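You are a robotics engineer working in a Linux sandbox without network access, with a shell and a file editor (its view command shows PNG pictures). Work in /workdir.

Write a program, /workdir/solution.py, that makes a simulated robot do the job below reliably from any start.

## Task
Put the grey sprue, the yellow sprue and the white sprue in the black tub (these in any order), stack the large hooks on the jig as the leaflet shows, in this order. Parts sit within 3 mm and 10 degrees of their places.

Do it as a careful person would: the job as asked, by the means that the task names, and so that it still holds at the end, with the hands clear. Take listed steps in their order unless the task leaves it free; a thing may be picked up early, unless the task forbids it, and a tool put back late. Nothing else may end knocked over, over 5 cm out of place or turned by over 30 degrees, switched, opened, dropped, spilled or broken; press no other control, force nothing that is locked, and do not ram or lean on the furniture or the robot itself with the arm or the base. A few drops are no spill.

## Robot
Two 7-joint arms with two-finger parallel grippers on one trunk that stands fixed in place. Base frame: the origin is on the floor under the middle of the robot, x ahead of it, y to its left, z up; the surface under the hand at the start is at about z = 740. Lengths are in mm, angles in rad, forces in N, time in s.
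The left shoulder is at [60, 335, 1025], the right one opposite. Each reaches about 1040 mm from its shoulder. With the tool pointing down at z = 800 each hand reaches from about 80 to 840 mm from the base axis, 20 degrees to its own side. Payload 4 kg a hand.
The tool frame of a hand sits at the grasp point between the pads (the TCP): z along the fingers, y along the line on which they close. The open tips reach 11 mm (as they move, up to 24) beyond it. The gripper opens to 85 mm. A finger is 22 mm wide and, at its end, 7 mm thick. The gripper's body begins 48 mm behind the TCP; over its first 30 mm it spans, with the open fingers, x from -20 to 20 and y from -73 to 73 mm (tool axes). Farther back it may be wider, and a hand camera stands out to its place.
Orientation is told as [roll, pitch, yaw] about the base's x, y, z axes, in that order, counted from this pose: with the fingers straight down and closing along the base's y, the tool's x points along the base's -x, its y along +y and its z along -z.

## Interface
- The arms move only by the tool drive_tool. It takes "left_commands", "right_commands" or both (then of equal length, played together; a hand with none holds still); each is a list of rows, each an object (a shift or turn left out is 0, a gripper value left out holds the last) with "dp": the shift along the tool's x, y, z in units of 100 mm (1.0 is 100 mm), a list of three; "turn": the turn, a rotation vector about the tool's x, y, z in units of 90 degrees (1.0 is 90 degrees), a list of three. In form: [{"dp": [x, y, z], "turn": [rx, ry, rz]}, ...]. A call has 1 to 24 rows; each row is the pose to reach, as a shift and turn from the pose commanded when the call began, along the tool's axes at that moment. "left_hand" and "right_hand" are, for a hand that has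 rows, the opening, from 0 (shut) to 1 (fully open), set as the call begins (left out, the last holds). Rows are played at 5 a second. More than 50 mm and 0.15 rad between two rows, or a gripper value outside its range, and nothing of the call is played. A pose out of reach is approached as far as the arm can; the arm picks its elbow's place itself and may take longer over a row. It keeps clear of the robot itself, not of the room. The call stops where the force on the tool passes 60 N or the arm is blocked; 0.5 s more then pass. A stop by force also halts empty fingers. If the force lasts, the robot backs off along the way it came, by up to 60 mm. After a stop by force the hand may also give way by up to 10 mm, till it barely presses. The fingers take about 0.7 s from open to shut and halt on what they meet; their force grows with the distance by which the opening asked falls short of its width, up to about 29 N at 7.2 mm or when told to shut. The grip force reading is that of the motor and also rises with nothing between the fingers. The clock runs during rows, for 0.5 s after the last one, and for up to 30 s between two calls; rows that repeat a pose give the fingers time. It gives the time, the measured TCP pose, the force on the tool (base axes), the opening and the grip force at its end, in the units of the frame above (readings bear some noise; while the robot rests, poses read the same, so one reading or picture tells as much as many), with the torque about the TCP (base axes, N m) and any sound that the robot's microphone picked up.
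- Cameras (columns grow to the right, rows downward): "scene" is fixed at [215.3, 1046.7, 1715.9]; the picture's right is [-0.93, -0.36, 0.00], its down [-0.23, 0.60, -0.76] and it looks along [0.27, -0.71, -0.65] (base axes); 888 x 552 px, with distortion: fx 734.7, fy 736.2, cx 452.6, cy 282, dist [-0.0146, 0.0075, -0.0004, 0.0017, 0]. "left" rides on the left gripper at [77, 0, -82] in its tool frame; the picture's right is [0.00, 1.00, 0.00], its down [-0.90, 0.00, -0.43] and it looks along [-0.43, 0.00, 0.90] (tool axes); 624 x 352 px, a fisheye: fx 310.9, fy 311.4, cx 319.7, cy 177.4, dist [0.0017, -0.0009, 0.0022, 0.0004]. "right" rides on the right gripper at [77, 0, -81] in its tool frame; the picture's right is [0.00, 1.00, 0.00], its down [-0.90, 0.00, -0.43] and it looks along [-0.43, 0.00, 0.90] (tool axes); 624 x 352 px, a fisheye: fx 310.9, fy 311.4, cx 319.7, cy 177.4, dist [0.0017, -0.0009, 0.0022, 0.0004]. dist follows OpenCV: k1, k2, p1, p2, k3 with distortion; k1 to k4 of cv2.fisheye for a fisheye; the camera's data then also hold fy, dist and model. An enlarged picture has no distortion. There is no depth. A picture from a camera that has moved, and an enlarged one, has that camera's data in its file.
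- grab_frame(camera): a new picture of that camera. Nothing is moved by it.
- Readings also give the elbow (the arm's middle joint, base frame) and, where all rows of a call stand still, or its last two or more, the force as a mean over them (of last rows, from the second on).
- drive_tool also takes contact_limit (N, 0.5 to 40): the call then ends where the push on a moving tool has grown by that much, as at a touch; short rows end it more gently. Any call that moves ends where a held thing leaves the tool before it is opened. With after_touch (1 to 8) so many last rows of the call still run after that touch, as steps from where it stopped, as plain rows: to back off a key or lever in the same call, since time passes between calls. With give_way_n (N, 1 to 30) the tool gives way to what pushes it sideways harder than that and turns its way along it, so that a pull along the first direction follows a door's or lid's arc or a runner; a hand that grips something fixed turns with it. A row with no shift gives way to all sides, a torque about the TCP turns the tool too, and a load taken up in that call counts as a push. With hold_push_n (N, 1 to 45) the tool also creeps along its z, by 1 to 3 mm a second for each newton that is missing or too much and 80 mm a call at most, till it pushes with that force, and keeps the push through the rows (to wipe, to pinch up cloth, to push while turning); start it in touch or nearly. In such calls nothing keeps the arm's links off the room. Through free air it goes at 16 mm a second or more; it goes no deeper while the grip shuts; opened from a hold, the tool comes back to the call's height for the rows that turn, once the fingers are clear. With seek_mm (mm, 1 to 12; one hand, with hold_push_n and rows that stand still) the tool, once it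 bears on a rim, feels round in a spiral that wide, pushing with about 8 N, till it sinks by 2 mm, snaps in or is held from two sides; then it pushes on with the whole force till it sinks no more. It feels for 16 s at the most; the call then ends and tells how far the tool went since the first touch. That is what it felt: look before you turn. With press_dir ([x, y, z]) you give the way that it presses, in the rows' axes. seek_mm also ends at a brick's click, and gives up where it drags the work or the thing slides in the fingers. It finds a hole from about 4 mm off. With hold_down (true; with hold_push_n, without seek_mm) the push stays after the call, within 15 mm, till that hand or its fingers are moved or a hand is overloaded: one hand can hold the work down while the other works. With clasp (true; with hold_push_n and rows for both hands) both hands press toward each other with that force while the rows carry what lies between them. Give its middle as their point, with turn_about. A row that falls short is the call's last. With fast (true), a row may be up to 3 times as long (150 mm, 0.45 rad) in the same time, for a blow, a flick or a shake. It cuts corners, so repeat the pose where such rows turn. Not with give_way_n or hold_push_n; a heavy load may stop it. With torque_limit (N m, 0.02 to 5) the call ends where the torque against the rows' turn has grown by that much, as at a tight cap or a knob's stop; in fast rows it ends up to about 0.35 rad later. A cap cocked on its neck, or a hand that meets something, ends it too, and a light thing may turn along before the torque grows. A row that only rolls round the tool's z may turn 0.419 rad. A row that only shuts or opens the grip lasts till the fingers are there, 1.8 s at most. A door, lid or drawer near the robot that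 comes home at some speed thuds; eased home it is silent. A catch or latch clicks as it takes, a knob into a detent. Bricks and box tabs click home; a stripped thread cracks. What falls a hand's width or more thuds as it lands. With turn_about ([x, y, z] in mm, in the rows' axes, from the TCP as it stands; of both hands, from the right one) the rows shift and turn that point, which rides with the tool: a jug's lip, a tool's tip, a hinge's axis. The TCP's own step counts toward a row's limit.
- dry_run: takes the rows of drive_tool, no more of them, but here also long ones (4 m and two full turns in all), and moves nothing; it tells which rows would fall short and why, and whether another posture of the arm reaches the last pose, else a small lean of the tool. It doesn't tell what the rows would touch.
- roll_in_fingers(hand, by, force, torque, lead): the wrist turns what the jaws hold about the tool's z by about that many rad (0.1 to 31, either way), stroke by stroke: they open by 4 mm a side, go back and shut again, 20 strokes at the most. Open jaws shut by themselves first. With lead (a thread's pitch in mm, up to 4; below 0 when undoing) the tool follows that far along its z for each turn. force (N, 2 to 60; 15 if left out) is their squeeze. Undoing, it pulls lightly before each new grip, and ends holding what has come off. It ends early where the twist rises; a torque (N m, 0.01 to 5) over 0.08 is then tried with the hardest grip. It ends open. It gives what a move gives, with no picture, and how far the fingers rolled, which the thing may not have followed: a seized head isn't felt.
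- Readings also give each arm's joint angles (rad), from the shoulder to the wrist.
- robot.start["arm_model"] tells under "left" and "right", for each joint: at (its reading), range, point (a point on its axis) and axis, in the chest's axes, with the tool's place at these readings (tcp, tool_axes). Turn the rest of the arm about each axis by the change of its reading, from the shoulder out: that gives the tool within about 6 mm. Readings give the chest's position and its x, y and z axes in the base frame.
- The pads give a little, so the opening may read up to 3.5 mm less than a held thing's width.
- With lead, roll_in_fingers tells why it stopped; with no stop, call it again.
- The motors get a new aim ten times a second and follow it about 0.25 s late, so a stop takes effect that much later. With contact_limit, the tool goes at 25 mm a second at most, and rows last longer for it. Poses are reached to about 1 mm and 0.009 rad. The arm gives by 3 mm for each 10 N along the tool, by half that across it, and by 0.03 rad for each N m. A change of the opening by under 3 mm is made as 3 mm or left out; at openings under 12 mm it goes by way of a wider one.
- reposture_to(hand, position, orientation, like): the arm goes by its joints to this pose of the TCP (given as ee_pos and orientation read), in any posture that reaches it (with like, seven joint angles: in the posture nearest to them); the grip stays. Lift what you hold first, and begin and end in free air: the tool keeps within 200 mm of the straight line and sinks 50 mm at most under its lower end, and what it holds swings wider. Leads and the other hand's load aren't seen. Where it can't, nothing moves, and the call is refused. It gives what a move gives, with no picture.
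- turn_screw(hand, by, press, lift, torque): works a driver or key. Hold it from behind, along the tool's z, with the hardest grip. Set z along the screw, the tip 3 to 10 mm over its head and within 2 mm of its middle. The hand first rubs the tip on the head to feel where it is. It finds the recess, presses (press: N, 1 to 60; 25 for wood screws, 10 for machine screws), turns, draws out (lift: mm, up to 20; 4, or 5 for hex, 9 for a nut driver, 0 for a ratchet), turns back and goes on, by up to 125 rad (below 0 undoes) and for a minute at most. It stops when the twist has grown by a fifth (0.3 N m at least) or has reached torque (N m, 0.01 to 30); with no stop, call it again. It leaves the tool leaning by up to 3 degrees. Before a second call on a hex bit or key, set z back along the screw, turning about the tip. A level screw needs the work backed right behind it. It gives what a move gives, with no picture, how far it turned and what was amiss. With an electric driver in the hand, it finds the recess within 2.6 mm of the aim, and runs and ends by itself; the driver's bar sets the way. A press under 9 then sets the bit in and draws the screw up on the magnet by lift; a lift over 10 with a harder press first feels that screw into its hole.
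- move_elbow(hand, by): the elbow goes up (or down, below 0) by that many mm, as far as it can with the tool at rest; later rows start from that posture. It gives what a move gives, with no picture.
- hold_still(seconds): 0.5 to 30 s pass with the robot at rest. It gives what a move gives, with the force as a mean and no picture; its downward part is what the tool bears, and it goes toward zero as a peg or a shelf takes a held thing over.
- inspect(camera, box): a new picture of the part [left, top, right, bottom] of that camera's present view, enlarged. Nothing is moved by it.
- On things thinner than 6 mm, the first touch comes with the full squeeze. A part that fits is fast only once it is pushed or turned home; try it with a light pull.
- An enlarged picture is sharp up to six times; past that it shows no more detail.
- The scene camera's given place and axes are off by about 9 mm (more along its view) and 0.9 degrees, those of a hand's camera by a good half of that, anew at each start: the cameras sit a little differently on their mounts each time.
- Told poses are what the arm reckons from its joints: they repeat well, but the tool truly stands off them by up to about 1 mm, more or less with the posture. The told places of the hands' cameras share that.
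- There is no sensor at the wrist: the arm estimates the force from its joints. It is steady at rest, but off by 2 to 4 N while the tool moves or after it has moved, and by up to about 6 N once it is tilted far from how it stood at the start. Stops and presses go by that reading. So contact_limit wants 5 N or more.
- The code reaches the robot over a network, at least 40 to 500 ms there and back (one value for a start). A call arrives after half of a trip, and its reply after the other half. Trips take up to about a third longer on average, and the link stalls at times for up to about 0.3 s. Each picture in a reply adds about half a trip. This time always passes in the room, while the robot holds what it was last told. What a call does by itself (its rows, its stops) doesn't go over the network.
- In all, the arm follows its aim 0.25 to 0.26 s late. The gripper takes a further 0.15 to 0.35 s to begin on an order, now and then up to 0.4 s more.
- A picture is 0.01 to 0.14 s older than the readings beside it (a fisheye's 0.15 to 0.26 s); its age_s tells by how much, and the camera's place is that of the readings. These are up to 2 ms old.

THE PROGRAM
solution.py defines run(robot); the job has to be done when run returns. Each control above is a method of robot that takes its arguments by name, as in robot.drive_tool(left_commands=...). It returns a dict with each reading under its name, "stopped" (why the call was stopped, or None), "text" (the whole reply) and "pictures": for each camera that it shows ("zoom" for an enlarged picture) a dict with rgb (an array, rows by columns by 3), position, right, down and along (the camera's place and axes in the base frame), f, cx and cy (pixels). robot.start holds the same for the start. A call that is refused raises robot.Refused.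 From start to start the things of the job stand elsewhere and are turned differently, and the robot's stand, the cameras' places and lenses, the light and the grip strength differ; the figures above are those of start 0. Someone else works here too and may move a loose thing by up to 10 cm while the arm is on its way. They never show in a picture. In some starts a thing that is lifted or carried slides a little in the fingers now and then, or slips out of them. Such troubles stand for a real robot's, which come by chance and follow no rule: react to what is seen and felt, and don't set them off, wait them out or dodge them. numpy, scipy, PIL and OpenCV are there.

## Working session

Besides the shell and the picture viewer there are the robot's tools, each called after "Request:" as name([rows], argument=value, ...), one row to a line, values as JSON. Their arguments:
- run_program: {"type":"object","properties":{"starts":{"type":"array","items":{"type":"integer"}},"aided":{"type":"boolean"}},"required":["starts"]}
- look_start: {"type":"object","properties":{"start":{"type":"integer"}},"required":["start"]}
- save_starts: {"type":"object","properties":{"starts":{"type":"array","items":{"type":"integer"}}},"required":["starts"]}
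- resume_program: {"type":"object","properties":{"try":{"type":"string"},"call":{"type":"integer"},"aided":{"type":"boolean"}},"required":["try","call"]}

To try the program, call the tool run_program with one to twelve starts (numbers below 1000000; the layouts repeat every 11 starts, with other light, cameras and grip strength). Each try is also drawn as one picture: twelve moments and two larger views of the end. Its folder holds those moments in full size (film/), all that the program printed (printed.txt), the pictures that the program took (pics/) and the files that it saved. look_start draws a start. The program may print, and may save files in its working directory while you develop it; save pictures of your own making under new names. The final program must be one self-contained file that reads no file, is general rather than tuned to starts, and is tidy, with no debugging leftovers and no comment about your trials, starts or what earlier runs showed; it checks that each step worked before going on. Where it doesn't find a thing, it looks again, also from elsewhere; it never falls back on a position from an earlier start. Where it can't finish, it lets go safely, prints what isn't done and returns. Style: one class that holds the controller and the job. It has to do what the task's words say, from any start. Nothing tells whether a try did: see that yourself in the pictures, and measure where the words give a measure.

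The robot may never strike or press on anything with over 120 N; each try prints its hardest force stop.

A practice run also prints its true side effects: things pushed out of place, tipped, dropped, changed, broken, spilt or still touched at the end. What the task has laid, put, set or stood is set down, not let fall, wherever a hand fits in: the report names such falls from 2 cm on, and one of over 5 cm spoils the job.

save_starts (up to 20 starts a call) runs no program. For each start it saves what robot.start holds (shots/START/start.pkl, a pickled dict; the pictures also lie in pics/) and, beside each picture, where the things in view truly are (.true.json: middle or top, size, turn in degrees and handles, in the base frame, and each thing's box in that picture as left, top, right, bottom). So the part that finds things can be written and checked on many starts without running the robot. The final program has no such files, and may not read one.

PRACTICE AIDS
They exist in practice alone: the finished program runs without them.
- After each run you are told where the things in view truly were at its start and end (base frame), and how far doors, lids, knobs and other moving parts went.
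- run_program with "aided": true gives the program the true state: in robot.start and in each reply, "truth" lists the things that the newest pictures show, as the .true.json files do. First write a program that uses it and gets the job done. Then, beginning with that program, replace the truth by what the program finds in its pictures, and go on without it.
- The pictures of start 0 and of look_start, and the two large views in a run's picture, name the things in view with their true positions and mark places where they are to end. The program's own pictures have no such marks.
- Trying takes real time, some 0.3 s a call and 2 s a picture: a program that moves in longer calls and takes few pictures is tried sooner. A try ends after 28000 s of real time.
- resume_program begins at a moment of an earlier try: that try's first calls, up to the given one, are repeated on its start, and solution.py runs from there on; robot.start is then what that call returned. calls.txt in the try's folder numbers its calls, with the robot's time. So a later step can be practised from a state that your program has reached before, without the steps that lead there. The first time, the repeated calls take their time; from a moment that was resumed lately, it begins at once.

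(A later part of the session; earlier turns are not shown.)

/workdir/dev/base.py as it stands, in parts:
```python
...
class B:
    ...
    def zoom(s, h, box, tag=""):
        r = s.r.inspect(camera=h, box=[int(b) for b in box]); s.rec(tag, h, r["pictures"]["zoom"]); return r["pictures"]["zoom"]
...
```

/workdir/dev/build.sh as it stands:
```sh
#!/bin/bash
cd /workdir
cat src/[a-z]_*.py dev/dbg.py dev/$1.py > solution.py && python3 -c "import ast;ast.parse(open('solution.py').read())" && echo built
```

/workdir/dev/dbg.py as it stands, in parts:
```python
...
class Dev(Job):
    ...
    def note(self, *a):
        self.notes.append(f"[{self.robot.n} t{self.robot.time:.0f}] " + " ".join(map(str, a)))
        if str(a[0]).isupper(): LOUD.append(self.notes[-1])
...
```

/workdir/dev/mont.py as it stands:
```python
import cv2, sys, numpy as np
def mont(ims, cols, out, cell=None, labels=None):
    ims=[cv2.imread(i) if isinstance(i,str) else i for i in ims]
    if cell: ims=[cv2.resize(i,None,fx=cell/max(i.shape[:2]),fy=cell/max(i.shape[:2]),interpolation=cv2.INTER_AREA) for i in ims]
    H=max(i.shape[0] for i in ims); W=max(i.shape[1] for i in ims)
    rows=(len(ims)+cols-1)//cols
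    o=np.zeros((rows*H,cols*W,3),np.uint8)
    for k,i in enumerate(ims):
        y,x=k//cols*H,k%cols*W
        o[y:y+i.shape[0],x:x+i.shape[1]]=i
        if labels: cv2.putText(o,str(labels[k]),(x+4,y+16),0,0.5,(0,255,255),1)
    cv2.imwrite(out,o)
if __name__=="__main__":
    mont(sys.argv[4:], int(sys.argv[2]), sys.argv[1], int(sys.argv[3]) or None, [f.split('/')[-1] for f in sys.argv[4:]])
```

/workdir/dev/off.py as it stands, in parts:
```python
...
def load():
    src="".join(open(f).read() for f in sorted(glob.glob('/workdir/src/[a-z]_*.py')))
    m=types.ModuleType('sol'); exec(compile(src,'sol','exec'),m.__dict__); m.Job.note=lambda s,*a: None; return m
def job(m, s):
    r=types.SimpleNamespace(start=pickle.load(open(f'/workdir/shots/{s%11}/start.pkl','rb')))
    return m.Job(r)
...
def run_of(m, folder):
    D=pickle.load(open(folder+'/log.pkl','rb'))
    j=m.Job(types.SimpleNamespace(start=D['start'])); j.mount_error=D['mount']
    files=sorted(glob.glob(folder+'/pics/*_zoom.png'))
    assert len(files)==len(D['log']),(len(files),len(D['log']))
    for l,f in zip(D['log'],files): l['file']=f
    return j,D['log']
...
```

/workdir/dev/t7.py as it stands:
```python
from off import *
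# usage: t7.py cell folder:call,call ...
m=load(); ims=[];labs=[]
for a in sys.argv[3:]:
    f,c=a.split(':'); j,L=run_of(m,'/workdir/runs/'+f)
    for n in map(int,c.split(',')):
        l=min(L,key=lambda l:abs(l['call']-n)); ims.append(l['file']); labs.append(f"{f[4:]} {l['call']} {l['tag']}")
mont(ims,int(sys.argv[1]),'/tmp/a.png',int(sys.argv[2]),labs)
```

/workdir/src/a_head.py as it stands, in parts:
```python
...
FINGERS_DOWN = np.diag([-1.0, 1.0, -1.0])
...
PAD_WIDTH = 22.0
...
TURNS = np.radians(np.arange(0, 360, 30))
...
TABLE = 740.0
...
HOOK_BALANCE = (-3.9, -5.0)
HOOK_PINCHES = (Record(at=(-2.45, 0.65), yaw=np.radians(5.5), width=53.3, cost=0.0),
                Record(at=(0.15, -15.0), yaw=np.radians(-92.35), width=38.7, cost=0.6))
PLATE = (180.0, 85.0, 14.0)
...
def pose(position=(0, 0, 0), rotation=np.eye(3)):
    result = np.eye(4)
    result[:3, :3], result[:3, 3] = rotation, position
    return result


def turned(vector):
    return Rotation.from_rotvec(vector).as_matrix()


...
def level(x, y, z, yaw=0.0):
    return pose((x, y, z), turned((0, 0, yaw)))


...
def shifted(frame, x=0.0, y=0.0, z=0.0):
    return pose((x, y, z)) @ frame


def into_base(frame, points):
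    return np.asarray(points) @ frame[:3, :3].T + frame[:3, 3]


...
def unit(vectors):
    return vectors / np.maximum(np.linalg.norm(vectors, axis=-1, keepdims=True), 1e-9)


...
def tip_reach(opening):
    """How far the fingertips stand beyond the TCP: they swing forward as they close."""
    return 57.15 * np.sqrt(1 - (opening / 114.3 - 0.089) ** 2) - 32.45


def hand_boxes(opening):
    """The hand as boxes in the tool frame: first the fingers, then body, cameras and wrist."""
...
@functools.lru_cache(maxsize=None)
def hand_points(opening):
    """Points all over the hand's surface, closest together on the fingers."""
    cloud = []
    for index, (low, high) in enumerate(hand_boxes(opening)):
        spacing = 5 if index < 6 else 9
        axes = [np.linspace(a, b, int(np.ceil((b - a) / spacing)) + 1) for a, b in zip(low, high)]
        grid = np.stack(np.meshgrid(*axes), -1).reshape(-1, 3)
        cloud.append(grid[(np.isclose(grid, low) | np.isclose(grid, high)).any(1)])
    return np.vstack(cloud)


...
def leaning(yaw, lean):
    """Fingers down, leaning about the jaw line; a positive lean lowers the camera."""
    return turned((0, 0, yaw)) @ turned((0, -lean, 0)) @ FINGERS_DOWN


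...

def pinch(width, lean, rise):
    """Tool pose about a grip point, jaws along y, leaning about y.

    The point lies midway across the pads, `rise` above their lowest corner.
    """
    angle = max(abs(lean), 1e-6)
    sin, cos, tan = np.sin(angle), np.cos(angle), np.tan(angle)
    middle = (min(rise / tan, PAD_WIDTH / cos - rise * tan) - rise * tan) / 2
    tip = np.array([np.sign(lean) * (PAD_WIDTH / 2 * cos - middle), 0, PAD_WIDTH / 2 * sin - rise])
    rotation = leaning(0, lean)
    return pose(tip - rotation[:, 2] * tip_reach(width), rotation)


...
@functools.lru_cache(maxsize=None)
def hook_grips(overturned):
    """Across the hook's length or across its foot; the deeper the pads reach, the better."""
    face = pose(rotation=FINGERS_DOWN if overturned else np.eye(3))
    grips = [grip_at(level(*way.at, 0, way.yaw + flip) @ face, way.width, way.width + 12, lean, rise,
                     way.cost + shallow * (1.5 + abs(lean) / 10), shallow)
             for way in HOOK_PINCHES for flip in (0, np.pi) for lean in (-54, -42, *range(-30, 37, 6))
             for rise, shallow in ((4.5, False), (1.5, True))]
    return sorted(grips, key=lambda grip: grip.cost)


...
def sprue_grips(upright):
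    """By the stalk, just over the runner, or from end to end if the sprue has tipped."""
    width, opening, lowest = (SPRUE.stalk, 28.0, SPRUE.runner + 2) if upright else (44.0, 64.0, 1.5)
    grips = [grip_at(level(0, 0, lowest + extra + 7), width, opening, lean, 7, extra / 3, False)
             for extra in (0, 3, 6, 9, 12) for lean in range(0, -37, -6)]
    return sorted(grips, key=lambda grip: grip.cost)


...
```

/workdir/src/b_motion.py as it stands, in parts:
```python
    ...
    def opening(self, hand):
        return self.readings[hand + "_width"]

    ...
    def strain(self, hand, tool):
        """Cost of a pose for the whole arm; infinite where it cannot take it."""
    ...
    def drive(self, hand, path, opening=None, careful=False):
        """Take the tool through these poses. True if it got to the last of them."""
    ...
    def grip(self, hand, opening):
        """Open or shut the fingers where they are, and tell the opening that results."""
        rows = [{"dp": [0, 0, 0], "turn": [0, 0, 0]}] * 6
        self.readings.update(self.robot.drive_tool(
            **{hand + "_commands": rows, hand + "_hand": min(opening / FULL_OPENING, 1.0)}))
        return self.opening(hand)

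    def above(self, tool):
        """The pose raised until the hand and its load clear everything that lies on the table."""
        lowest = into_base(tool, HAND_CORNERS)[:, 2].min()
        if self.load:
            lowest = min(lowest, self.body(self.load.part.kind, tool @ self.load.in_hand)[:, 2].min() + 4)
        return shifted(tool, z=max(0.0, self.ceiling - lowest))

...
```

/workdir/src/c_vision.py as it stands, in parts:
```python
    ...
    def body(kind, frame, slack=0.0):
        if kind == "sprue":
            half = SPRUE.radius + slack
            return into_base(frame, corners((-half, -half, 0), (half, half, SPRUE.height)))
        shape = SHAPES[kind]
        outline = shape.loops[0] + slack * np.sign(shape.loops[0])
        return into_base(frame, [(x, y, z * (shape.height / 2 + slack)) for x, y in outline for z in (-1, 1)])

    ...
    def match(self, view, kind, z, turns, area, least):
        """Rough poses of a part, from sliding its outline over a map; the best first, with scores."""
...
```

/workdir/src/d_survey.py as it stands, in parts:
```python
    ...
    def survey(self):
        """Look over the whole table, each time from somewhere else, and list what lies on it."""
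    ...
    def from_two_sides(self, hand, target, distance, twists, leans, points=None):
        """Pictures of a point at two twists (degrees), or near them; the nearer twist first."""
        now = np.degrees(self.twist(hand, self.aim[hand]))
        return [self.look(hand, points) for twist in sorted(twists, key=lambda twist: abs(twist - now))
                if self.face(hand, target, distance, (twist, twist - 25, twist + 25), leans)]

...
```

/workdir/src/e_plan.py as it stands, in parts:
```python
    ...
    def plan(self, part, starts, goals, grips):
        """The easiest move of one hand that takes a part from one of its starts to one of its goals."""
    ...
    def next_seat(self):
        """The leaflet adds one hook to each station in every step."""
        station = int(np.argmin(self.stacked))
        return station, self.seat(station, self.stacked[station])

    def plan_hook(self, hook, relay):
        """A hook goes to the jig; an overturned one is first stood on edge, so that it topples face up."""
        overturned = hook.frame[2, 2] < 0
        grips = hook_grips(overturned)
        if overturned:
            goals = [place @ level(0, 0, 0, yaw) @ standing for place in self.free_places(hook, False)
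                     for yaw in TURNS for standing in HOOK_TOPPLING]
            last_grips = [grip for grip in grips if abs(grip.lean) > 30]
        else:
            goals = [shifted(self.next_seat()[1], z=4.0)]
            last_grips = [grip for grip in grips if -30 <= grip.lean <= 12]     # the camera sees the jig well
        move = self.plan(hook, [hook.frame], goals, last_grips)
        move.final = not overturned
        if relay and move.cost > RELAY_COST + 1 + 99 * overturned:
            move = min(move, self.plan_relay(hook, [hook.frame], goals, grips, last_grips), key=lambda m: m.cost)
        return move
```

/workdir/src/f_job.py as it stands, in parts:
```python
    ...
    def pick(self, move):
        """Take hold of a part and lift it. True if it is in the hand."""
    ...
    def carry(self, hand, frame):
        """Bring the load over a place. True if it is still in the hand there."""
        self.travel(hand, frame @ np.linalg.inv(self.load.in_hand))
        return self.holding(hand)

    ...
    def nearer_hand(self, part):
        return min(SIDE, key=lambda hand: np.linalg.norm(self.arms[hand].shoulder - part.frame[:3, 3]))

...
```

View /tmp/a.png

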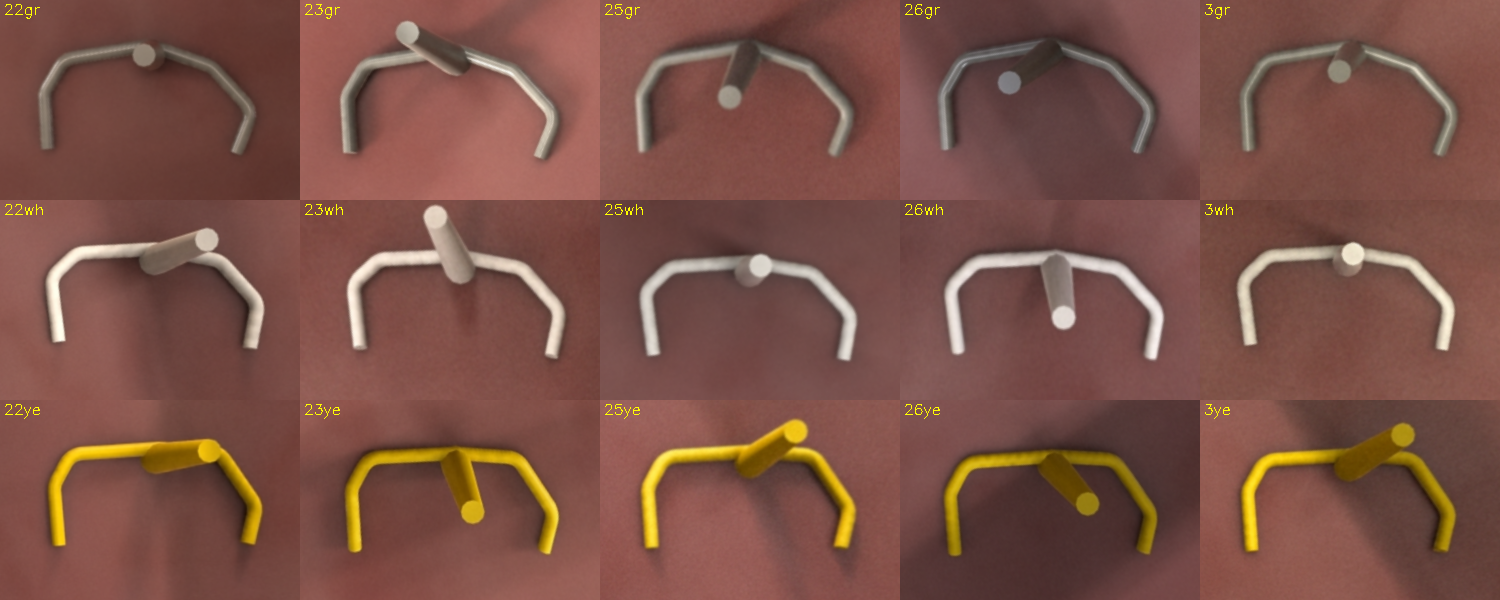

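```bash
cd /workdir/runs && sed -n '/^\[185\]/,$p' 014_start25/notes.txt | grep -v -E "stock|plate|entry" | sed 's/np.float64//g; s/array//; s/STOPPED stopped in//; s/; the commanded.*//' | cut -c1-125; sed -n '/^\[26[0-9]/,$p' 014_start26/notes.txt | grep -E "stack|SURV|fallen" | sed 's/np.float64//g; s/array//'
```

```text
[185]  row 9 (left hand): the held thing left the tool
[186 t438] SEARCH
[197 t465] stack 0 [0.13 0.08 0.09 0.   0.01 0.  ]
[197 t465] stack 1 [0.13 0.05 0.05 0.   0.03 0.  ]
[200 t473] hook [684.3 350.4 753.1] moved [0.3 0.4 0.4] tilt 0.7 0.91 0.91
[200 t473] plan left True 53.3 6 False 0.5
[203 t480] picked left short 0.01 width 53.2 of 53.3 err [-0.    0.44  0.31]
[206 t485] held 0.73 0.89 [-0.9 -0.5  0.8] [-0.6 -0.2 -0.2] 53.2
[208 t490] threaded; off [ 0.06  0.7  -0.18] [0.9, -1.1, -0.1]
[215 t504] stack 0 [0.13 0.49 0.4  0.23 0.   0.  ]
[215 t504] stack 1 [0.13 0.   0.03 0.   0.   0.  ]
[218 t514] hook [603.4 413.3 753.6] moved [ 1.  -0.2  0.9] tilt 0.5 0.97 0.97
[218 t514] plan left True 53.3 -24 False 1.6
[221 t521] picked left short 0.61 width 20.4 of 53.3 err [-1.01 -0.13  1.31]
[223 t526] PICK FAILED 0.6
[224 t527] SEARCH
[230 t540] hook [612.2 254.3 753.3] moved [ 0.5 -0.5 -0.7] tilt 1.0 0.96 0.96
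[230 t540] plan left True 53.3 -24 False 2.0
[233 t548] picked left short 0.12 width 20.8 of 53.3 err [1.37 0.53 3.42]
[235 t552] PICK FAILED 0.1
[236 t554] SEARCH
[243 t571] hook [606.6 325.8 753.1] moved [0.2 0.3 0.2] tilt 0.2 0.96 0.96
[243 t571] plan left True 38.7 -30 False 2.6
[246 t578] picked left short -0.09 width 37.9 of 38.7 err [ 0.57 -0.38  0.11]
[248]  row 13 (left hand): the held thing left the tool
[249 t585] SEARCH
[260 t611] stack 0 [0.13 0.46 0.4  0.22 0.   0.  ]
[260 t611] stack 1 [0.13 0.06 0.04 0.   0.   0.  ]
[262 t631] hook [718.7 163.  742. ] moved [-0.6  0.2  1.1] tilt 1.0 0.94 0.94
[262 t631] plan left True 53.3 -24 True 5.5
[265]  row 2 (left hand): the held thing left the tool
[265 t638] picked left short -4.9 width 19.2 of 53.3 err [-0.5  -1.05  1.4 ]
[267 t642] PICK FAILED -4.9
[268 t643] SEARCH
[277 t666] stack 0 [0.13 0.45 0.37 0.26 0.09 0.  ]
[277 t666] stack 1 [0.13 0.   0.04 0.   0.   0.  ]
[280 t690] hook [682.7 210.5 747.6] moved [ 0.5  0.2 -0.2] tilt 22.3 0.94 0.94
[280 t690] plan left True 53.3 -24 True 5.5
[283 t697] picked left short -5.11 width 53.2 of 53.3 err [-0.52  0.18 -4.81]
[286 t701] held 0.82 0.97 [0.1 0.  0.4] [ 0.6  0.8 -0. ] 53.2
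[288 t706] threaded; off [-0.28 -0.29 -0.33] [2.3, -0.3, 0.1]
[295 t723] stack 0 [0.13 0.44 0.38 0.25 0.1  0.  ]
[295 t723] stack 1 [0.13 0.27 0.24 0.14 0.   0.  ]
[297 t727] hook [ 533.1 -149.3  752.6] moved [0.5 0.  1.2] tilt 0.3 0.97 0.97
[297 t727] plan left True 38.7 -6 False 1.1
[300 t734] picked left short -0.49 width 38.4 of 38.7 err [-0.21 -0.05 -0.19]
[303 t738] held 0.76 0.92 [-0.3  0.6  0.2] [-0.4 -0.4  0.4] 38.4
[305 t742] threaded; off [-0.01  0.15 -0.94] [1.6, 0.4, 0.7]
[312 t759] stack 0 [0.13 0.42 0.41 0.34 0.   0.2 ]
[312 t759] stack 1 [0.13 0.37 0.26 0.12 0.   0.  ]
[312 t759] fallen 40 (([802.2, 115.5, 786.8]), (70.0), (0.14), (0.31))
[315 t773] hook [ 547.7 -230.   752.9] moved [0.  0.8 0.1] tilt 0.3 0.96 0.96
[315 t773] plan left True 38.7 -18 False 1.8
[318 t780] picked left short -0.02 width 38.4 of 38.7 err [ 0.05 -0.41  0.38]
[321 t784] held 0.74 0.86 [0.2 0.7 0.2] [-0.4  0.2  0.5] 38.4
[323 t788] threaded; off [-0.68 -0.39 -0.25] [1.5, -0.7, 0.4]
[330 t805] stack 0 [0.13 0.39 0.43 0.42 0.37 0.19]
[330 t805] stack 1 [0.13 0.39 0.25 0.16 0.   0.  ]
[330 t805] fallen 40 (([807.2, 115.1, 774.6]), (61.0), (0.22), (0.33))
[333 t829] hook [620.8 411.4 751.5] moved [0.8 0.9 0.9] tilt 12.1 0.95 0.95
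[333 t829] plan left True 53.3 -24 True 5.5
[336]  row 5 (left hand): the held thing left the tool
[336 t835] picked left short -2.84 width 0.0 of 53.3 err [1.51 1.93 4.76]
[338 t840] PICK FAILED -2.8
[339 t841] SEARCH
[343 t849] fallen 39 (([631.6, 385. , 756.2]), (24.0), (0.14), (0.23))
[345 t873] hook [598.3 245.9 751.6] moved [0.2 0.4 0. ] tilt 14.9 0.93 0.93
[345 t873] plan left False 53.3 0 True 6.1
[348 t881] picked left short -4.2 width 53.5 of 53.3 err [-1.47 -2.18 -2.9 ]
[349 t883] LEAVE hook [ 530. -157.  754.] 0.0
[352 t891] set down short 0.33
[357 t903] hook [ 531.  -162.7  753.2] moved [ 0.7 -6.1 -0.3] tilt 0.4 0.96 0.96
[357 t903] plan left True 53.3 -24 False 1.6
[360 t910] picked left short -0.21 width 53.2 of 53.3 err [-0.28 -0.37 -0.01]
[363 t916] held 0.78 0.92 [-1.1  0.6 -0.9] [-0.2  2.2  0. ] 53.2
[365 t921] threaded; off [ 0.08 -0.06  0.37] [1.2, -0.1, -0.3]
[372 t938] stack 0 [0.13 0.31 0.42 0.41 0.35 0.19]
[372 t938] stack 1 [0.13 0.34 0.34 0.18 0.15 0.13]
[372 t938] fallen 40 (([829.2, 131.5, 762.7]), (73.0), (0.15), (0.3))
[374 t956] hook [730.3 178.  741.5] moved [-0.1  0.2  0.5] tilt 0.4 0.94 0.94
[374 t956] plan left False 53.3 0 True 6.1
[377 t964] picked left short -4.8 width 53.2 of 53.3 err [ 0.21 -0.55 -1.8 ]
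[378 t966] LEAVE hook [ 530. -157.  754.] 0.0
[381 t974] set down short -0.28
[385 t980] hook [ 530.3 -156.1  753.2] moved [ 0.1  0.5 -0.3] tilt 0.5 0.96 0.96
[385 t980] plan left True 53.3 -24 False 1.6
[388 t987] picked left short -0.36 width 53.2 of 53.3 err [-0.4  -0.1   0.04]
[390]  row 13 (left hand): the held thing left the tool
[391 t994] SEARCH
[402 t1020] stack 0 [0.13 0.36 0.42 0.41 0.34 0.19]
[402 t1020] stack 1 [0.13 0.36 0.3  0.15 0.14 0.16]
[402 t1020] fallen 40 (([833.6, 145.8, 766. ]), (102.0), (0.21), (0.44))
[402 t1020] fallen 40 (([818.3, 117.6, 769.9]), (100.0), (0.38), (0.38))
[405 t1058] hook [ 630.1 -213.2  752.9] moved [-0.4 -0.6 -1.2] tilt 0.7 0.97 0.97
[405 t1058] plan left True 38.7 -30 False 6.6
[408 t1064] picked left short 0.0 width 38.4 of 38.7 err [0.05 0.23 0.3 ]
[411 t1069] held 0.7 0.82 [ 0.1  0.7 -0.4] [-1.   0.9 -0.2] 38.4
[413 t1073] threaded; off [-0.44 -0.16 -0.  ] [1.1, 0.3, 0.7]
[420 t1090] stack 0 [0.13 0.31 0.42 0.4  0.35 0.19]
[420 t1090] stack 1 [0.13 0.17 0.33 0.28 0.24 0.12]
[420 t1090] fallen 40 None
[424 t1108] hook [ 566.3 -313.4  753.6] moved [0.4 0.3 0.6] tilt 1.1 0.92 0.92
[424 t1108] plan right True 53.3 -12 True 3.5
[427 t1115] picked right short -3.94 width 53.2 of 53.3 err [ 0.67 -0.79 -0.64]
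[430 t1120] held 0.69 0.82 [ 0.4  0.8 -0.1] [0.3 1.  0.6] 53.2
[433 t1125] threaded; off [0.12 0.25 0.42] [-1.3, 0.4, 1.6]
[440 t1143] stack 0 [0.13 0.14 0.25 0.28 0.27 0.25]
[440 t1143] stack 1 [0.13 0.22 0.2  0.18 0.17 0.04]
[440 t1143] fallen 40 (([712.3,  39.8, 763.4]), (126.0), (0.08), (0.26))
[443 t1180] hook [ 608.2 -147.5  753.6] moved [ 0.4 -0.2  0.3] tilt 0.4 0.93 0.93
[443 t1180] plan right False 53.3 0 True 6.5
[446 t1189] picked right short -3.18 width 53.2 of 53.3 err [ 1.05 -0.26 -0.08]
[447 t1190] LEAVE hook [ 522. -147.  754.] 0.0
[450 t1198] set down short 0.2
[455 t1209] hook [ 521.  -147.3  753.7] moved [-0.9 -0.3  0.2] tilt 1.0 0.94 0.94
[455 t1209] plan right True 53.3 -30 False 2.0
[458 t1215] picked right short 0.07 width 53.2 of 53.3 err [-0.29  0.3   0.37]
[460]  row 8 (right hand): the held thing left the tool
[461 t1221] SEARCH
[472 t1247] stack 0 [0.13 0.   0.19 0.26 0.23 0.2 ]
[472 t1247] stack 1 [0.13 0.24 0.21 0.18 0.   0.04]
[472 t1247] fallen 40 (([632.7, -56.4, 765.8]), (117.0), (0.07), (0.18))
[472 t1247] fallen 40 (([847.3,  91.4, 769.6]), (32.0), (0.18), (0.31))
[475 t1270] hook [685.6  12.1 755.4] moved [-0.1 -0.2 -0.2] tilt 1.2 0.93 0.96
[475 t1270] plan left True 53.3 -24 False 5.8
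[478 t1278] picked left short 0.09 width 16.8 of 53.3 err [-0.14 -0.56  4.19]
[480 t1282] PICK FAILED 0.1
[481 t1284] SEARCH
[490 t1306] stack 0 [0.13 0.21 0.35 0.38 0.36 0.31]
[490 t1306] stack 1 [0.13 0.21 0.3  0.28 0.26 0.12]
[490 t1306] fallen 40 (([826.1, 121.7, 757.9]), (44.0), (0.35), (0.36))
[490 t1306] fallen 40 (([668.9, -26.7, 760. ]), (75.0), (0.0), (0.0))
[265 t541] stack 0 [0.13 0.11 0.2  0.28 0.28 0.2 ]
[265 t541] stack 1 [0.13 0.22 0.19 0.24 0.32 0.32]
[265 t541] fallen 40 (([645.1,  75.1, 790.4]), (92.0), (0.2), (0.35))
[283 t582] stack 0 [0.13 0.11 0.1  0.19 0.25 0.26]
[283 t582] stack 1 [0.13 0.21 0.2  0.23 0.32 0.31]
[283 t582] fallen 40 (([698.8,  46. , 759.1]), (80.0), (0.11), (0.19))
[283 t582] SURVEY
[309 t653] stack 0 [0.13 0.12 0.1  0.21 0.24 0.28]
[309 t653] stack 1 [0.13 0.17 0.18 0.26 0.32 0.31]
[309 t653] fallen 40 (([622.1, 190.7, 779.3]), (120.0), (0.13), (0.13))
[309 t653] fallen 149 (([ 433.9, -497.1,  778.9]), (120.0), (0.15), (0.26))
[309 t653] SURVEY
[332 t736] stack 0 [0.13 0.11 0.09 0.18 0.25 0.28]
[332 t736] stack 1 [0.13 0.22 0.18 0.24 0.3  0.32]
```

```bash
cd /workdir && cat > solution.py <<'E'
import numpy as np
def run(robot):
    print({k:v for k,v in robot.start.items() if k.startswith('left') and 'joint' not in k})
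    rows=[{"dp":[0,0,0],"turn":[0,0,0]}]
    def pic(): 
        r=robot.inspect(camera="left",box=[200,120,440,340])
        print([ (t['centre'],t['yaw'],t['tilt']) for t in r['truth'] if 'hook' in t['name'] and t['centre'][1]>380])
    pic()
    for w in (56,53,50,46,0):
        r=robot.drive_tool(left_commands=rows*5,left_hand=w/85)
        print(w,r['left_width'],r['left_grasp_force'],r['left_ee_pos'],r['left_ft_force'],r['stopped']); pic()
E
```

```text
(no output)
```

Request:
resume_program(try="014_start25", call=220, aided=true)

```text
start 25: the program ran to its end; ended at 531 s after 11 calls; force stops 0; side effects: cooling a is still touched; large hook is still touched; picture: runs/015_start25/film.png
truly, at the start (base frame, mm): grey sprue middle [504.0, 203.0, 751.0], turned 43.0 degrees; black tub top [769.0, -216.0, 744.0], turned -87.0 degrees; yellow sprue middle [445.0, 1.0, 751.0], turned 147.0 degrees; white sprue middle [828.0, 208.0, 751.0], turned -69.0 degrees; counting jig middle [746.0, 67.0, 762.0], turned 23.0 degrees; large hook middle [604.0, 414.0, 753.0], turned -96.0 degrees; large hook middle [607.0, 328.0, 753.0], turned -158.0 degrees; large hook middle [611.0, 255.0, 753.0], turned 111.0 degrees; large hook middle [713.0, 263.0, 753.0], turned -82.0 degrees; large hook middle [685.0, 351.0, 753.0], turned 98.0 degrees; large hook middle [534.0, -149.0, 753.0], turned -2.0 degrees; large hook middle [549.0, -230.0, 753.0], turned 6.0 degrees; large hook middle [567.0, -313.0, 753.0], turned -11.0 degrees; large hook middle [609.0, -147.0, 753.0], turned 170.0 degrees; large hook middle [631.0, -213.0, 753.0], turned 19.0 degrees; cooling board middle [588.0, -230.0, 746.0], turned -79.0 degrees
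truly, at the end (base frame, mm): grey sprue middle [787.0, -184.0, 755.0], turned 70.0 degrees; black tub top [769.0, -216.0, 744.0], turned -87.0 degrees; yellow sprue middle [778.0, -244.0, 755.0], turned -154.0 degrees; white sprue middle [840.0, 136.0, 750.0], turned -77.0 degrees; counting jig middle [746.0, 67.0, 762.0], turned 23.0 degrees; large hook middle [619.0, 413.0, 752.0], turned -93.0 degrees; large hook middle [611.0, 328.0, 753.0], turned -160.0 degrees; large hook middle [613.0, 255.0, 753.0], turned 109.0 degrees; large hook middle [720.0, 164.0, 741.0], turned -41.0 degrees; large hook middle [707.0, 51.0, 755.0], turned 23.0 degrees; large hook middle [534.0, -149.0, 753.0], turned -2.0 degrees; large hook middle [549.0, -230.0, 753.0], turned 6.0 degrees; large hook middle [567.0, -313.0, 753.0], turned -11.0 degrees; large hook middle [609.0, -147.0, 753.0], turned 170.0 degrees; large hook middle [631.0, -213.0, 753.0], turned 19.0 degrees; cooling board middle [655.0, 341.0, 746.0], turned -84.0 degrees
{'left_ee_pos': [604.1, 417.8, 772.6], 'left_orientation': [0.002, 0.422, 1.553], 'left_ft_force': [1.2, 0.2, 0.6], 'left_mean force': [1.22, 0.3, 0.53], 'left_wrist_torque': [-0.13, 0.17, -0.12], 'left_width': 65.2, 'left_grasp_force': 0.0, 'left_elbow': [317.0, 663.9, 1033.0]}
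[([604.0, 414.0, 753.0], -96.0, 0)]
56 55.9 0.1 [604.2, 418.0, 772.7] [1.4, 0.3, 0.6] None
[([604.0, 414.0, 753.0], -96.0, 0)]
53 53.2 0.4 [604.2, 418.0, 772.7] [1.3, 0.2, 0.5] None
[([604.0, 414.0, 753.0], -96.0, 1)]
50 49.9 0.0 [604.3, 418.1, 772.3] [0.9, 0.4, -0.5] None
[([607.0, 412.0, 752.0], -102.0, 14)]
46 46.0 0.0 [604.3, 418.1, 772.3] [0.9, 0.6, -0.5] None
[([607.0, 412.0, 752.0], -102.0, 14)]
0 20.8 33.5 [603.3, 418.0, 772.9] [-3.7, 1.8, -0.3] None
[([619.0, 413.0, 752.0], -93.0, 14)]
```

```bash
cd /workdir/dev && python3 -c "
from off import *
fs=sorted(glob.glob('/workdir/runs/015_start25/pics/*zoom.png'))[-6:]
mont([fs[k] for k in (0,2,3)],3,'/tmp/a.png',520,['65','53','50'])"
```

```text
(no output)
```

View /tmp/a.png

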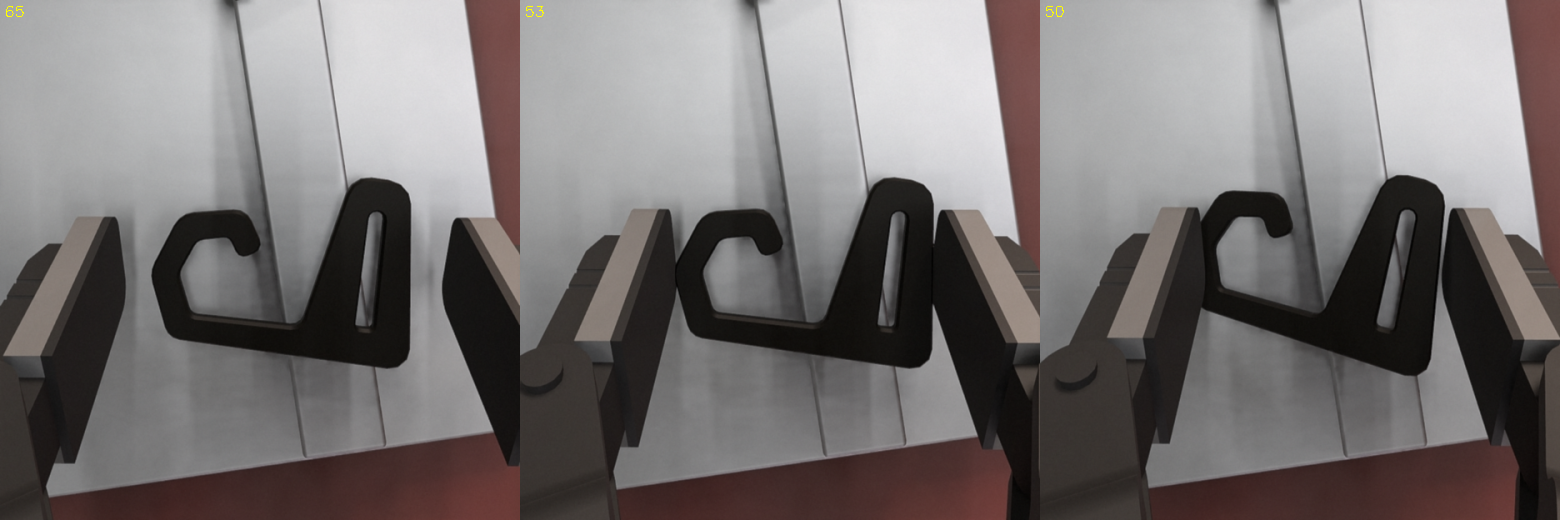

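```bash
cd /workdir && cat > solution.py <<'E'
import numpy as np
def run(robot):
    a=0.422; d=3.5/100
    r=robot.drive_tool(left_commands=[{"dp":[d*np.sin(a)*S,0,d*np.cos(a)],"turn":[0,0,0]}]*3)
    print(r['left_ee_pos'])
    r=robot.drive_tool(left_commands=[{"dp":[0,0,0],"turn":[0,0,0]}]*6,left_hand=0)
    print(r['left_width'],r['left_grasp_force'],r['left_ee_pos'],r['left_ft_force'],r['stopped'])
    r=robot.inspect(camera="left",box=[200,120,440,340])
    print([ (t['centre'],t['yaw'],t['tilt']) for t in r['truth'] if 'hook' in t['name'] and t['centre'][1]>380])
S=-1
E
```

```text
(no output)
```

Request:
resume_program(try="014_start25", call=220, aided=true)

```text
start 25: the program ran to its end; ended at 522 s after 3 calls; force stops 0; side effects: large hook is still touched; picture: runs/016_start25/film.png
truly, at the start (base frame, mm): grey sprue middle [504.0, 203.0, 751.0], turned 43.0 degrees; black tub top [769.0, -216.0, 744.0], turned -87.0 degrees; yellow sprue middle [445.0, 1.0, 751.0], turned 147.0 degrees; white sprue middle [828.0, 208.0, 751.0], turned -69.0 degrees; counting jig middle [746.0, 67.0, 762.0], turned 23.0 degrees; large hook middle [604.0, 414.0, 753.0], turned -96.0 degrees; large hook middle [607.0, 328.0, 753.0], turned -158.0 degrees; large hook middle [611.0, 255.0, 753.0], turned 111.0 degrees; large hook middle [713.0, 263.0, 753.0], turned -82.0 degrees; large hook middle [685.0, 351.0, 753.0], turned 98.0 degrees; large hook middle [534.0, -149.0, 753.0], turned -2.0 degrees; large hook middle [549.0, -230.0, 753.0], turned 6.0 degrees; large hook middle [567.0, -313.0, 753.0], turned -11.0 degrees; large hook middle [609.0, -147.0, 753.0], turned 170.0 degrees; large hook middle [631.0, -213.0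, 753.0], turned 19.0 degrees; cooling board middle [588.0, -230.0, 746.0], turned -79.0 degrees
truly, at the end (base frame, mm): grey sprue middle [787.0, -184.0, 755.0], turned 70.0 degrees; black tub top [769.0, -216.0, 744.0], turned -87.0 degrees; yellow sprue middle [778.0, -244.0, 755.0], turned -154.0 degrees; white sprue middle [840.0, 136.0, 750.0], turned -77.0 degrees; counting jig middle [746.0, 67.0, 762.0], turned 23.0 degrees; large hook middle [604.0, 414.0, 753.0], turned -96.0 degrees; large hook middle [607.0, 328.0, 753.0], turned -158.0 degrees; large hook middle [611.0, 255.0, 753.0], turned 111.0 degrees; large hook middle [720.0, 164.0, 741.0], turned -41.0 degrees; large hook middle [707.0, 51.0, 755.0], turned 23.0 degrees; large hook middle [534.0, -149.0, 753.0], turned -2.0 degrees; large hook middle [549.0, -230.0, 753.0], turned 6.0 degrees; large hook middle [567.0, -313.0, 753.0], turned -11.0 degrees; large hook middle [609.0, -147.0, 753.0], turned 170.0 degrees; large hook middle [631.0, -213.0, 753.0], turned 19.0 degrees; cooling board middle [651.0, 342.0, 746.0], turned -82.0 degrees
[604.2, 418.0, 768.9]
53.2 32.6 [604.2, 418.0, 769.1] [1.1, 0.8, 0.1] None
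[([604.0, 414.0, 753.0], -96.0, 0)]
```

```bash
cd /workdir/dev && python3 t7.py 4 400 014_start22:271,282,284 014_start25:437,440,475,488,490 014_start26:281,283 014_start23:338,340; python3 - <<'E'
from off import *
m=load()
for r in ('014_start22','014_start25'):
    j,L=run_of(m,'/workdir/runs/'+r)
    print([(t['centre'],t['yaw'],t['tilt'],t['foot_top_z']) for t in L[-1]['truth'] if t.get('tilt',0)>2])
E
```

```text
[([829.0, -270.0, 747.0], -119.0, 129, [731.0, 763.0]), ([692.0, 37.0, 763.0], -21.0, 17, [753.0, 773.0])]
[([840.0, 136.0, 750.0], -77.0, 94, [737.0, 763.0]), ([633.0, 415.0, 750.0], -104.0, 10, [743.0, 757.0]), ([663.0, -62.0, 741.0], -17.0, 180, [740.0, 743.0]), ([660.0, 10.0, 751.0], 49.0, 23, [738.0, 763.0])]
```

View /tmp/a.png

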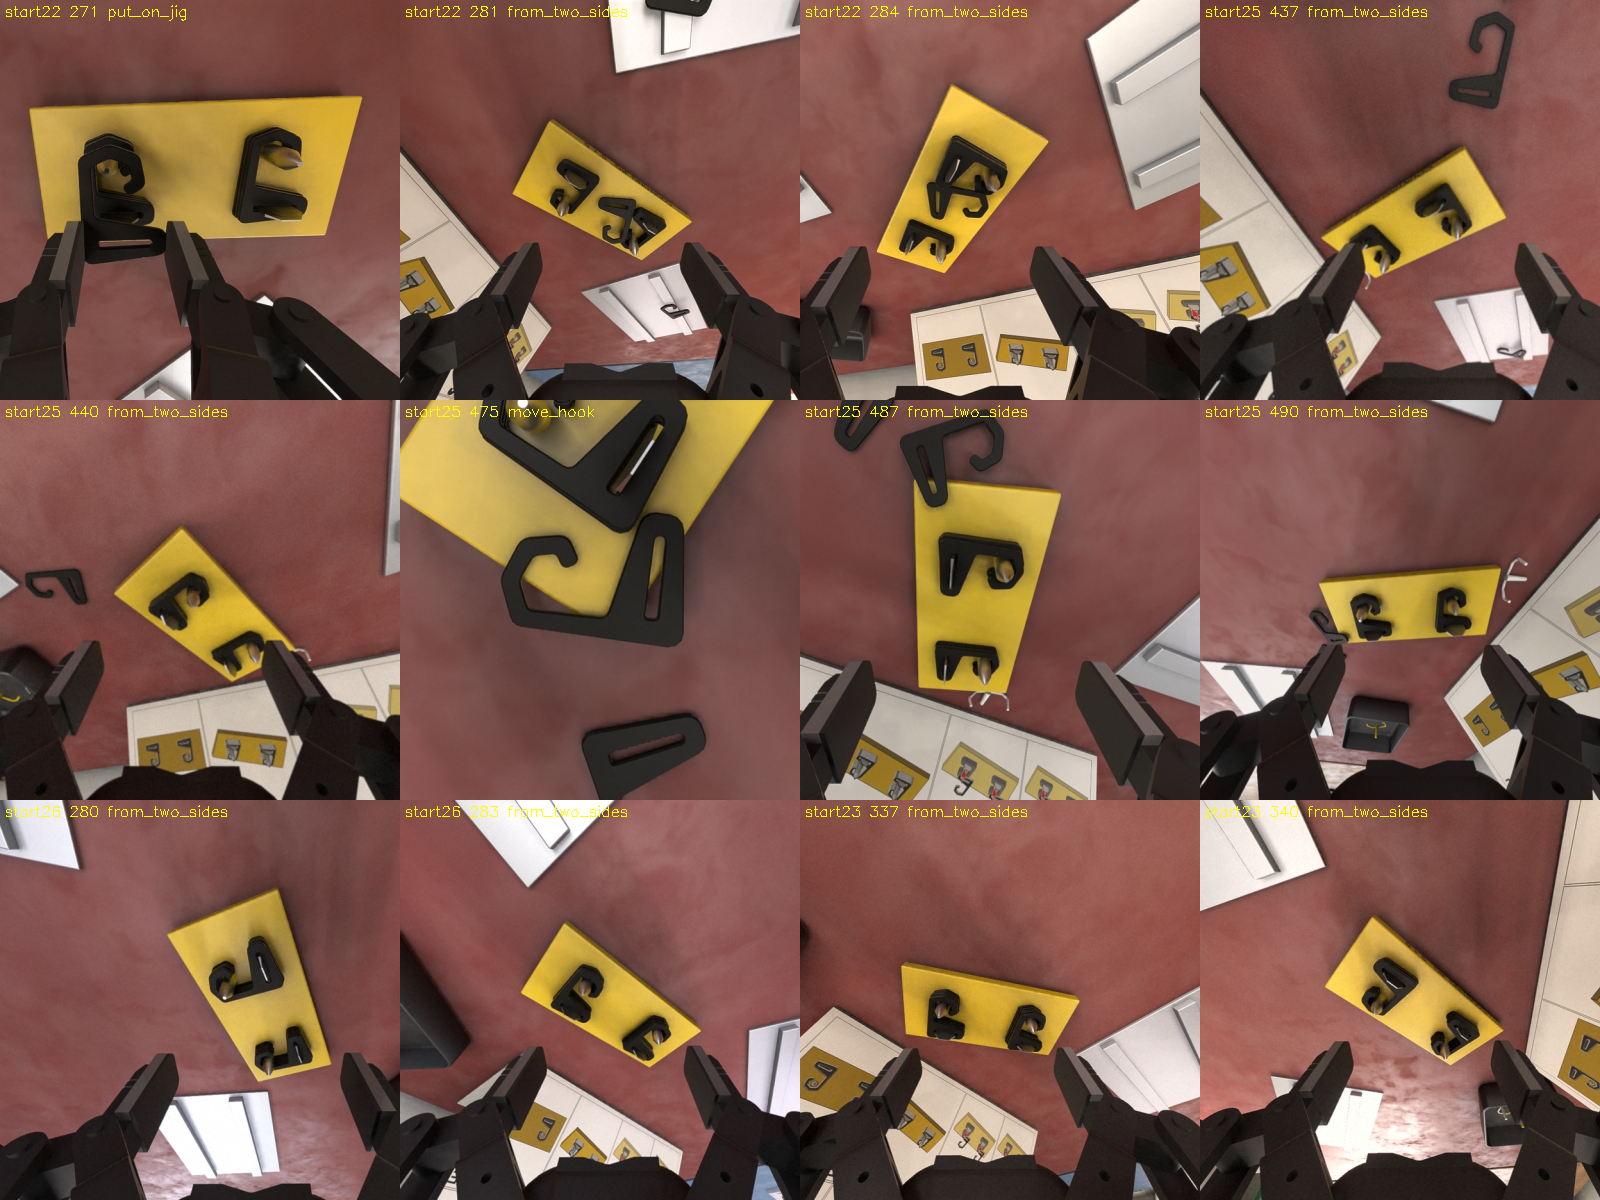

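```bash
cd /workdir && cp -r src /tmp/src_v2 && cat > dev/ed.py <<'E'
import re
def sub(f,a,b):
    f='/workdir/src/'+f; s=open(f).read(); assert s.count(a)==1,(f,a,s.count(a)); open(f,'w').write(s.replace(a,b))
def func(f,name,new):
    """replace a def (with decorators kept) up to the next def/blank-blank at same indent"""
    f='/workdir/src/'+f; L=open(f).read().split('\n')
    i=[k for k,l in enumerate(L) if re.match(r'\s*def '+name+r'\(',l)]; assert len(i)==1,(name,i); i=i[0]
    ind=len(L[i])-len(L[i].lstrip()); k=i+1
    while k<len(L) and (not L[k].strip() or len(L[k])-len(L[k].lstrip())>ind): k+=1
    while not L[k-1].strip(): k-=1
    if not new.strip():
        while L[i-1].strip().startswith('@'): i-=1
        while not L[i-1].strip(): i-=1
        L[i:k]=[]
    else: L[i:k]=new.strip('\n').split('\n')
    open(f,'w').write('\n'.join(L))
E
cd dev && python3 - <<'E'
from ed import *
sub('a_head.py','''HOOK_PINCHES = (Record(at=(-2.45, 0.65), yaw=np.radians(5.5), width=53.3, cost=0.0),
                Record(at=(0.15, -15.0), yaw=np.radians(-92.35), width=38.7, cost=0.6))''',
'''HOOK_PINCHES = (                # across the length, the foot's length, the head, and the foot's breadth
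    Record(at=(-2.45, 0.65), yaw=np.radians(5.5), width=53.3, rooms=(12, 6), cost=0.0),
    Record(at=(0.15, -15.0), yaw=np.radians(-92.35), width=38.7, rooms=(12, 6), cost=0.5),
    Record(at=(-4.0, 11.6), yaw=np.radians(-92.35), width=28.1, rooms=(10, 6), cost=1.5),
    Record(at=(6.0, -16.5), yaw=np.radians(5.5), width=18.5, rooms=(7,), cost=3.0))''')
func('a_head.py','pinch','''
def pinch(width, lean, rise):
    """Tool pose about a grip point, jaws along y, leaning about y; and how far within the pads it lies.

    The point is `rise` above the pads' lowest corner.
    """
    sin, cos = np.sin(max(abs(lean), 1e-6)), np.cos(lean)
    inward = min(PAD_WIDTH / 2, 0.4 * rise / sin)
    back = (rise - inward * sin) / cos
    point = (np.sign(lean) * (PAD_WIDTH / 2 - inward), 0, tip_reach(width) - back)
    return pose(-leaning(0, lean) @ point, leaning(0, lean)), min(inward, back)
''')
func('a_head.py','grip_at','''
def grip_at(frame, width, opening, lean, rise, cost, shallow=False):
    """A way to hold a part: the tool's pose in the part's frame, and the room that the hand needs.

    The deeper the bite, the cheaper. A shallow grip is made with the fingertips on the part's support.
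    """
    tool, bite = pinch(width, np.radians(lean), rise)
    return Record(tool=frame @ tool, width=width, opening=opening, lean=lean, shallow=shallow,
                  points=hand_points(width, opening), cost=cost + abs(lean) / 20 + (4 / bite) ** 2)
''')
sub('a_head.py','''def hand_points(opening):
    """Points all over the hand's surface, closest together on the fingers."""
    cloud = []
    for index, (low, high) in enumerate(hand_boxes(opening)):
        spacing = 5 if index < 6 else 9
''','''def hand_points(*openings):
    """Points all over the hand's surface at these openings, closest together on the fingers."""
    cloud = []
    for low, high in {box for opening in openings for box in hand_boxes(opening)}:
        spacing = 5 if high[2] > -40 else 9
''')
func('a_head.py','hook_grips','''
def hook_grips(overturned):
    face = pose(rotation=FINGERS_DOWN if overturned else np.eye(3))
    grips = [grip_at(level(*way.at, 0, way.yaw + flip) @ face, way.width, way.width + room, lean, rise,
                     way.cost + (room < 10), shallow=rise < 2)
             for way in HOOK_PINCHES for flip in (0, np.pi) for room in way.rooms
             for lean in (-54, -42, *range(-30, 37, 6)) for rise in (8.0, 5.5, 3.5, 1.5)]
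    return sorted((grip for grip in grips if grip.cost < 40), key=lambda grip: grip.cost)
''')
sub('a_head.py','lean, 7, extra / 3, False)','lean, 7, extra / 3)')
sub('e_plan.py','goals = [shifted(self.next_seat()[1], z=4.0)]','goals = [shifted(self.next_seat()[1], z=height) for height in (4.0, 8.0)]')
E
python3 - <<'E'
from off import *
m=load()
G=m.hook_grips(False); print(len(G))
for g in G[:400:25]:
    P=m.into_base(g.tool,m.hand_points(g.width)); P=P[P[:,2]<P[:,2].min()+0.01]
    print(g.width,g.opening,g.lean,round(g.cost,2),P.mean(0).round(1))
E
cat > x5.py <<'E'

def main(job):
    rng = np.random.default_rng(int(abs(job.robot.start["left_ee_pos"][0]) * 10))
    job.survey()
    def true(name): return [t for t in job.robot.truth if t["name"] == name]
    def drop(hand, xy):
        here = job.aim[hand] @ job.load.in_hand
        way = unit(xy - here[:2, 3])
        start = shifted(here, *(xy - here[:2, 3] - way * 45))
        best = min((shifted(pose(start[:3, 3], turned((0, 0, a)) @ start[:3, :3])) for a in np.radians([0, 20, -20, 40, -40])), key=lambda f: job.strain(hand, job.above(f @ np.linalg.inv(job.load.in_hand))))
        if job.strain(hand, job.above(best @ np.linalg.inv(job.load.in_hand))) == np.inf: way = way * 0
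        else: job.carry(hand, best)
        job.load = None
        job.drive(hand, [shifted(job.aim[hand], *(way * 90))], job.opening(hand) + 8)
    jig = job.things["jig"][0].frame
    for k, sprue in enumerate(list(job.things["sprue"])):
        hand = job.nearer_hand(sprue)
        views = job.from_two_sides(hand, sprue.frame[:3, 3], 170, (120, 220), (0, -15, -30), job.body("sprue", sprue.frame, 15))
        t = min((t for t in job.robot.truth if "sprue" in t["name"]), key=lambda t: np.linalg.norm(t["centre"][:2] - sprue.frame[:2, 3]))
        sprue.frame = level(*t["centre"][:2], TABLE, np.radians(t["yaw"])) @ level(0, 8, 0)
        starts = [sprue.frame @ level(0, 0, 0, yaw) for yaw in TURNS]
        move = job.plan(sprue, starts, starts, sprue_grips(True))
        if move.cost == np.inf or not job.pick(move): continue
        board = min(job.things["board"], key=lambda b: np.linalg.norm(b.frame[:3, 3] - job.arms[move.hand].shoulder)).frame
        xy = into_base(board, (rng.uniform(-90, 90), rng.uniform(-50, 50), 0))[:2] if "white" in t["name"] or rng.random() < 0.4 else into_base(jig, (rng.uniform(-60, 60), rng.uniform(-30, 30), 0))[:2]
        drop(move.hand, xy)
        job.from_two_sides(move.hand, np.r_[xy, TABLE], 270, (110, 250), (-8, -20, -30))
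        for t in true(t["name"]):
            c = np.array(t["centre"]); job.note("DROP", t["name"][:2], c, t["tilt"])
            job.from_two_sides(move.hand, c, 170, (120, 220), (0, -15, -30), job.body("sprue", level(*c[:2], c[2] - 10), 15))
    job.things["sprue"] = []
    for k in range(2): job.survey() if k else None
    job.things["sprue"] = []
E
cd .. && dev/build.sh x5
```

```text
784
53.3 65.3 0 0.25 [-2.5  0.6 -8. ]
53.3 59.3 0 1.25 [-2.4  0.6 -8. ]
53.3 65.3 -24 1.78 [ 2.6  1.1 -8. ]
53.3 59.3 12 2.07 [ 7.1  1.6 -8. ]
53.3 65.3 -24 2.43 [ 1.   1.  -5.5]
53.3 65.3 30 2.6 [-4.3  0.5 -5.5]
28.1 38.1 0 2.81 [-4.  11.6 -3.5]
28.1 38.1 18 3.03 [-4.3  3.3 -8. ]
28.1 38.1 -24 3.28 [-3.8 16.6 -8. ]
28.1 38.1 30 3.52 [-3.9 14.4 -8. ]
38.7 44.7 -18 3.73 [ 0.4 -9.3 -5.5]
28.1 34.1 18 4.03 [-3.7 19.9 -8. ]
53.3 65.3 -30 4.22 [-1.2  0.8 -3.5]
28.1 34.1 12 4.51 [-3.6 21.2 -5.5]
28.1 38.1 -6 4.67 [-4.4  0.9 -3.5]
53.3 65.3 -54 4.86 [ 0.5  0.9 -5.5]
built
```

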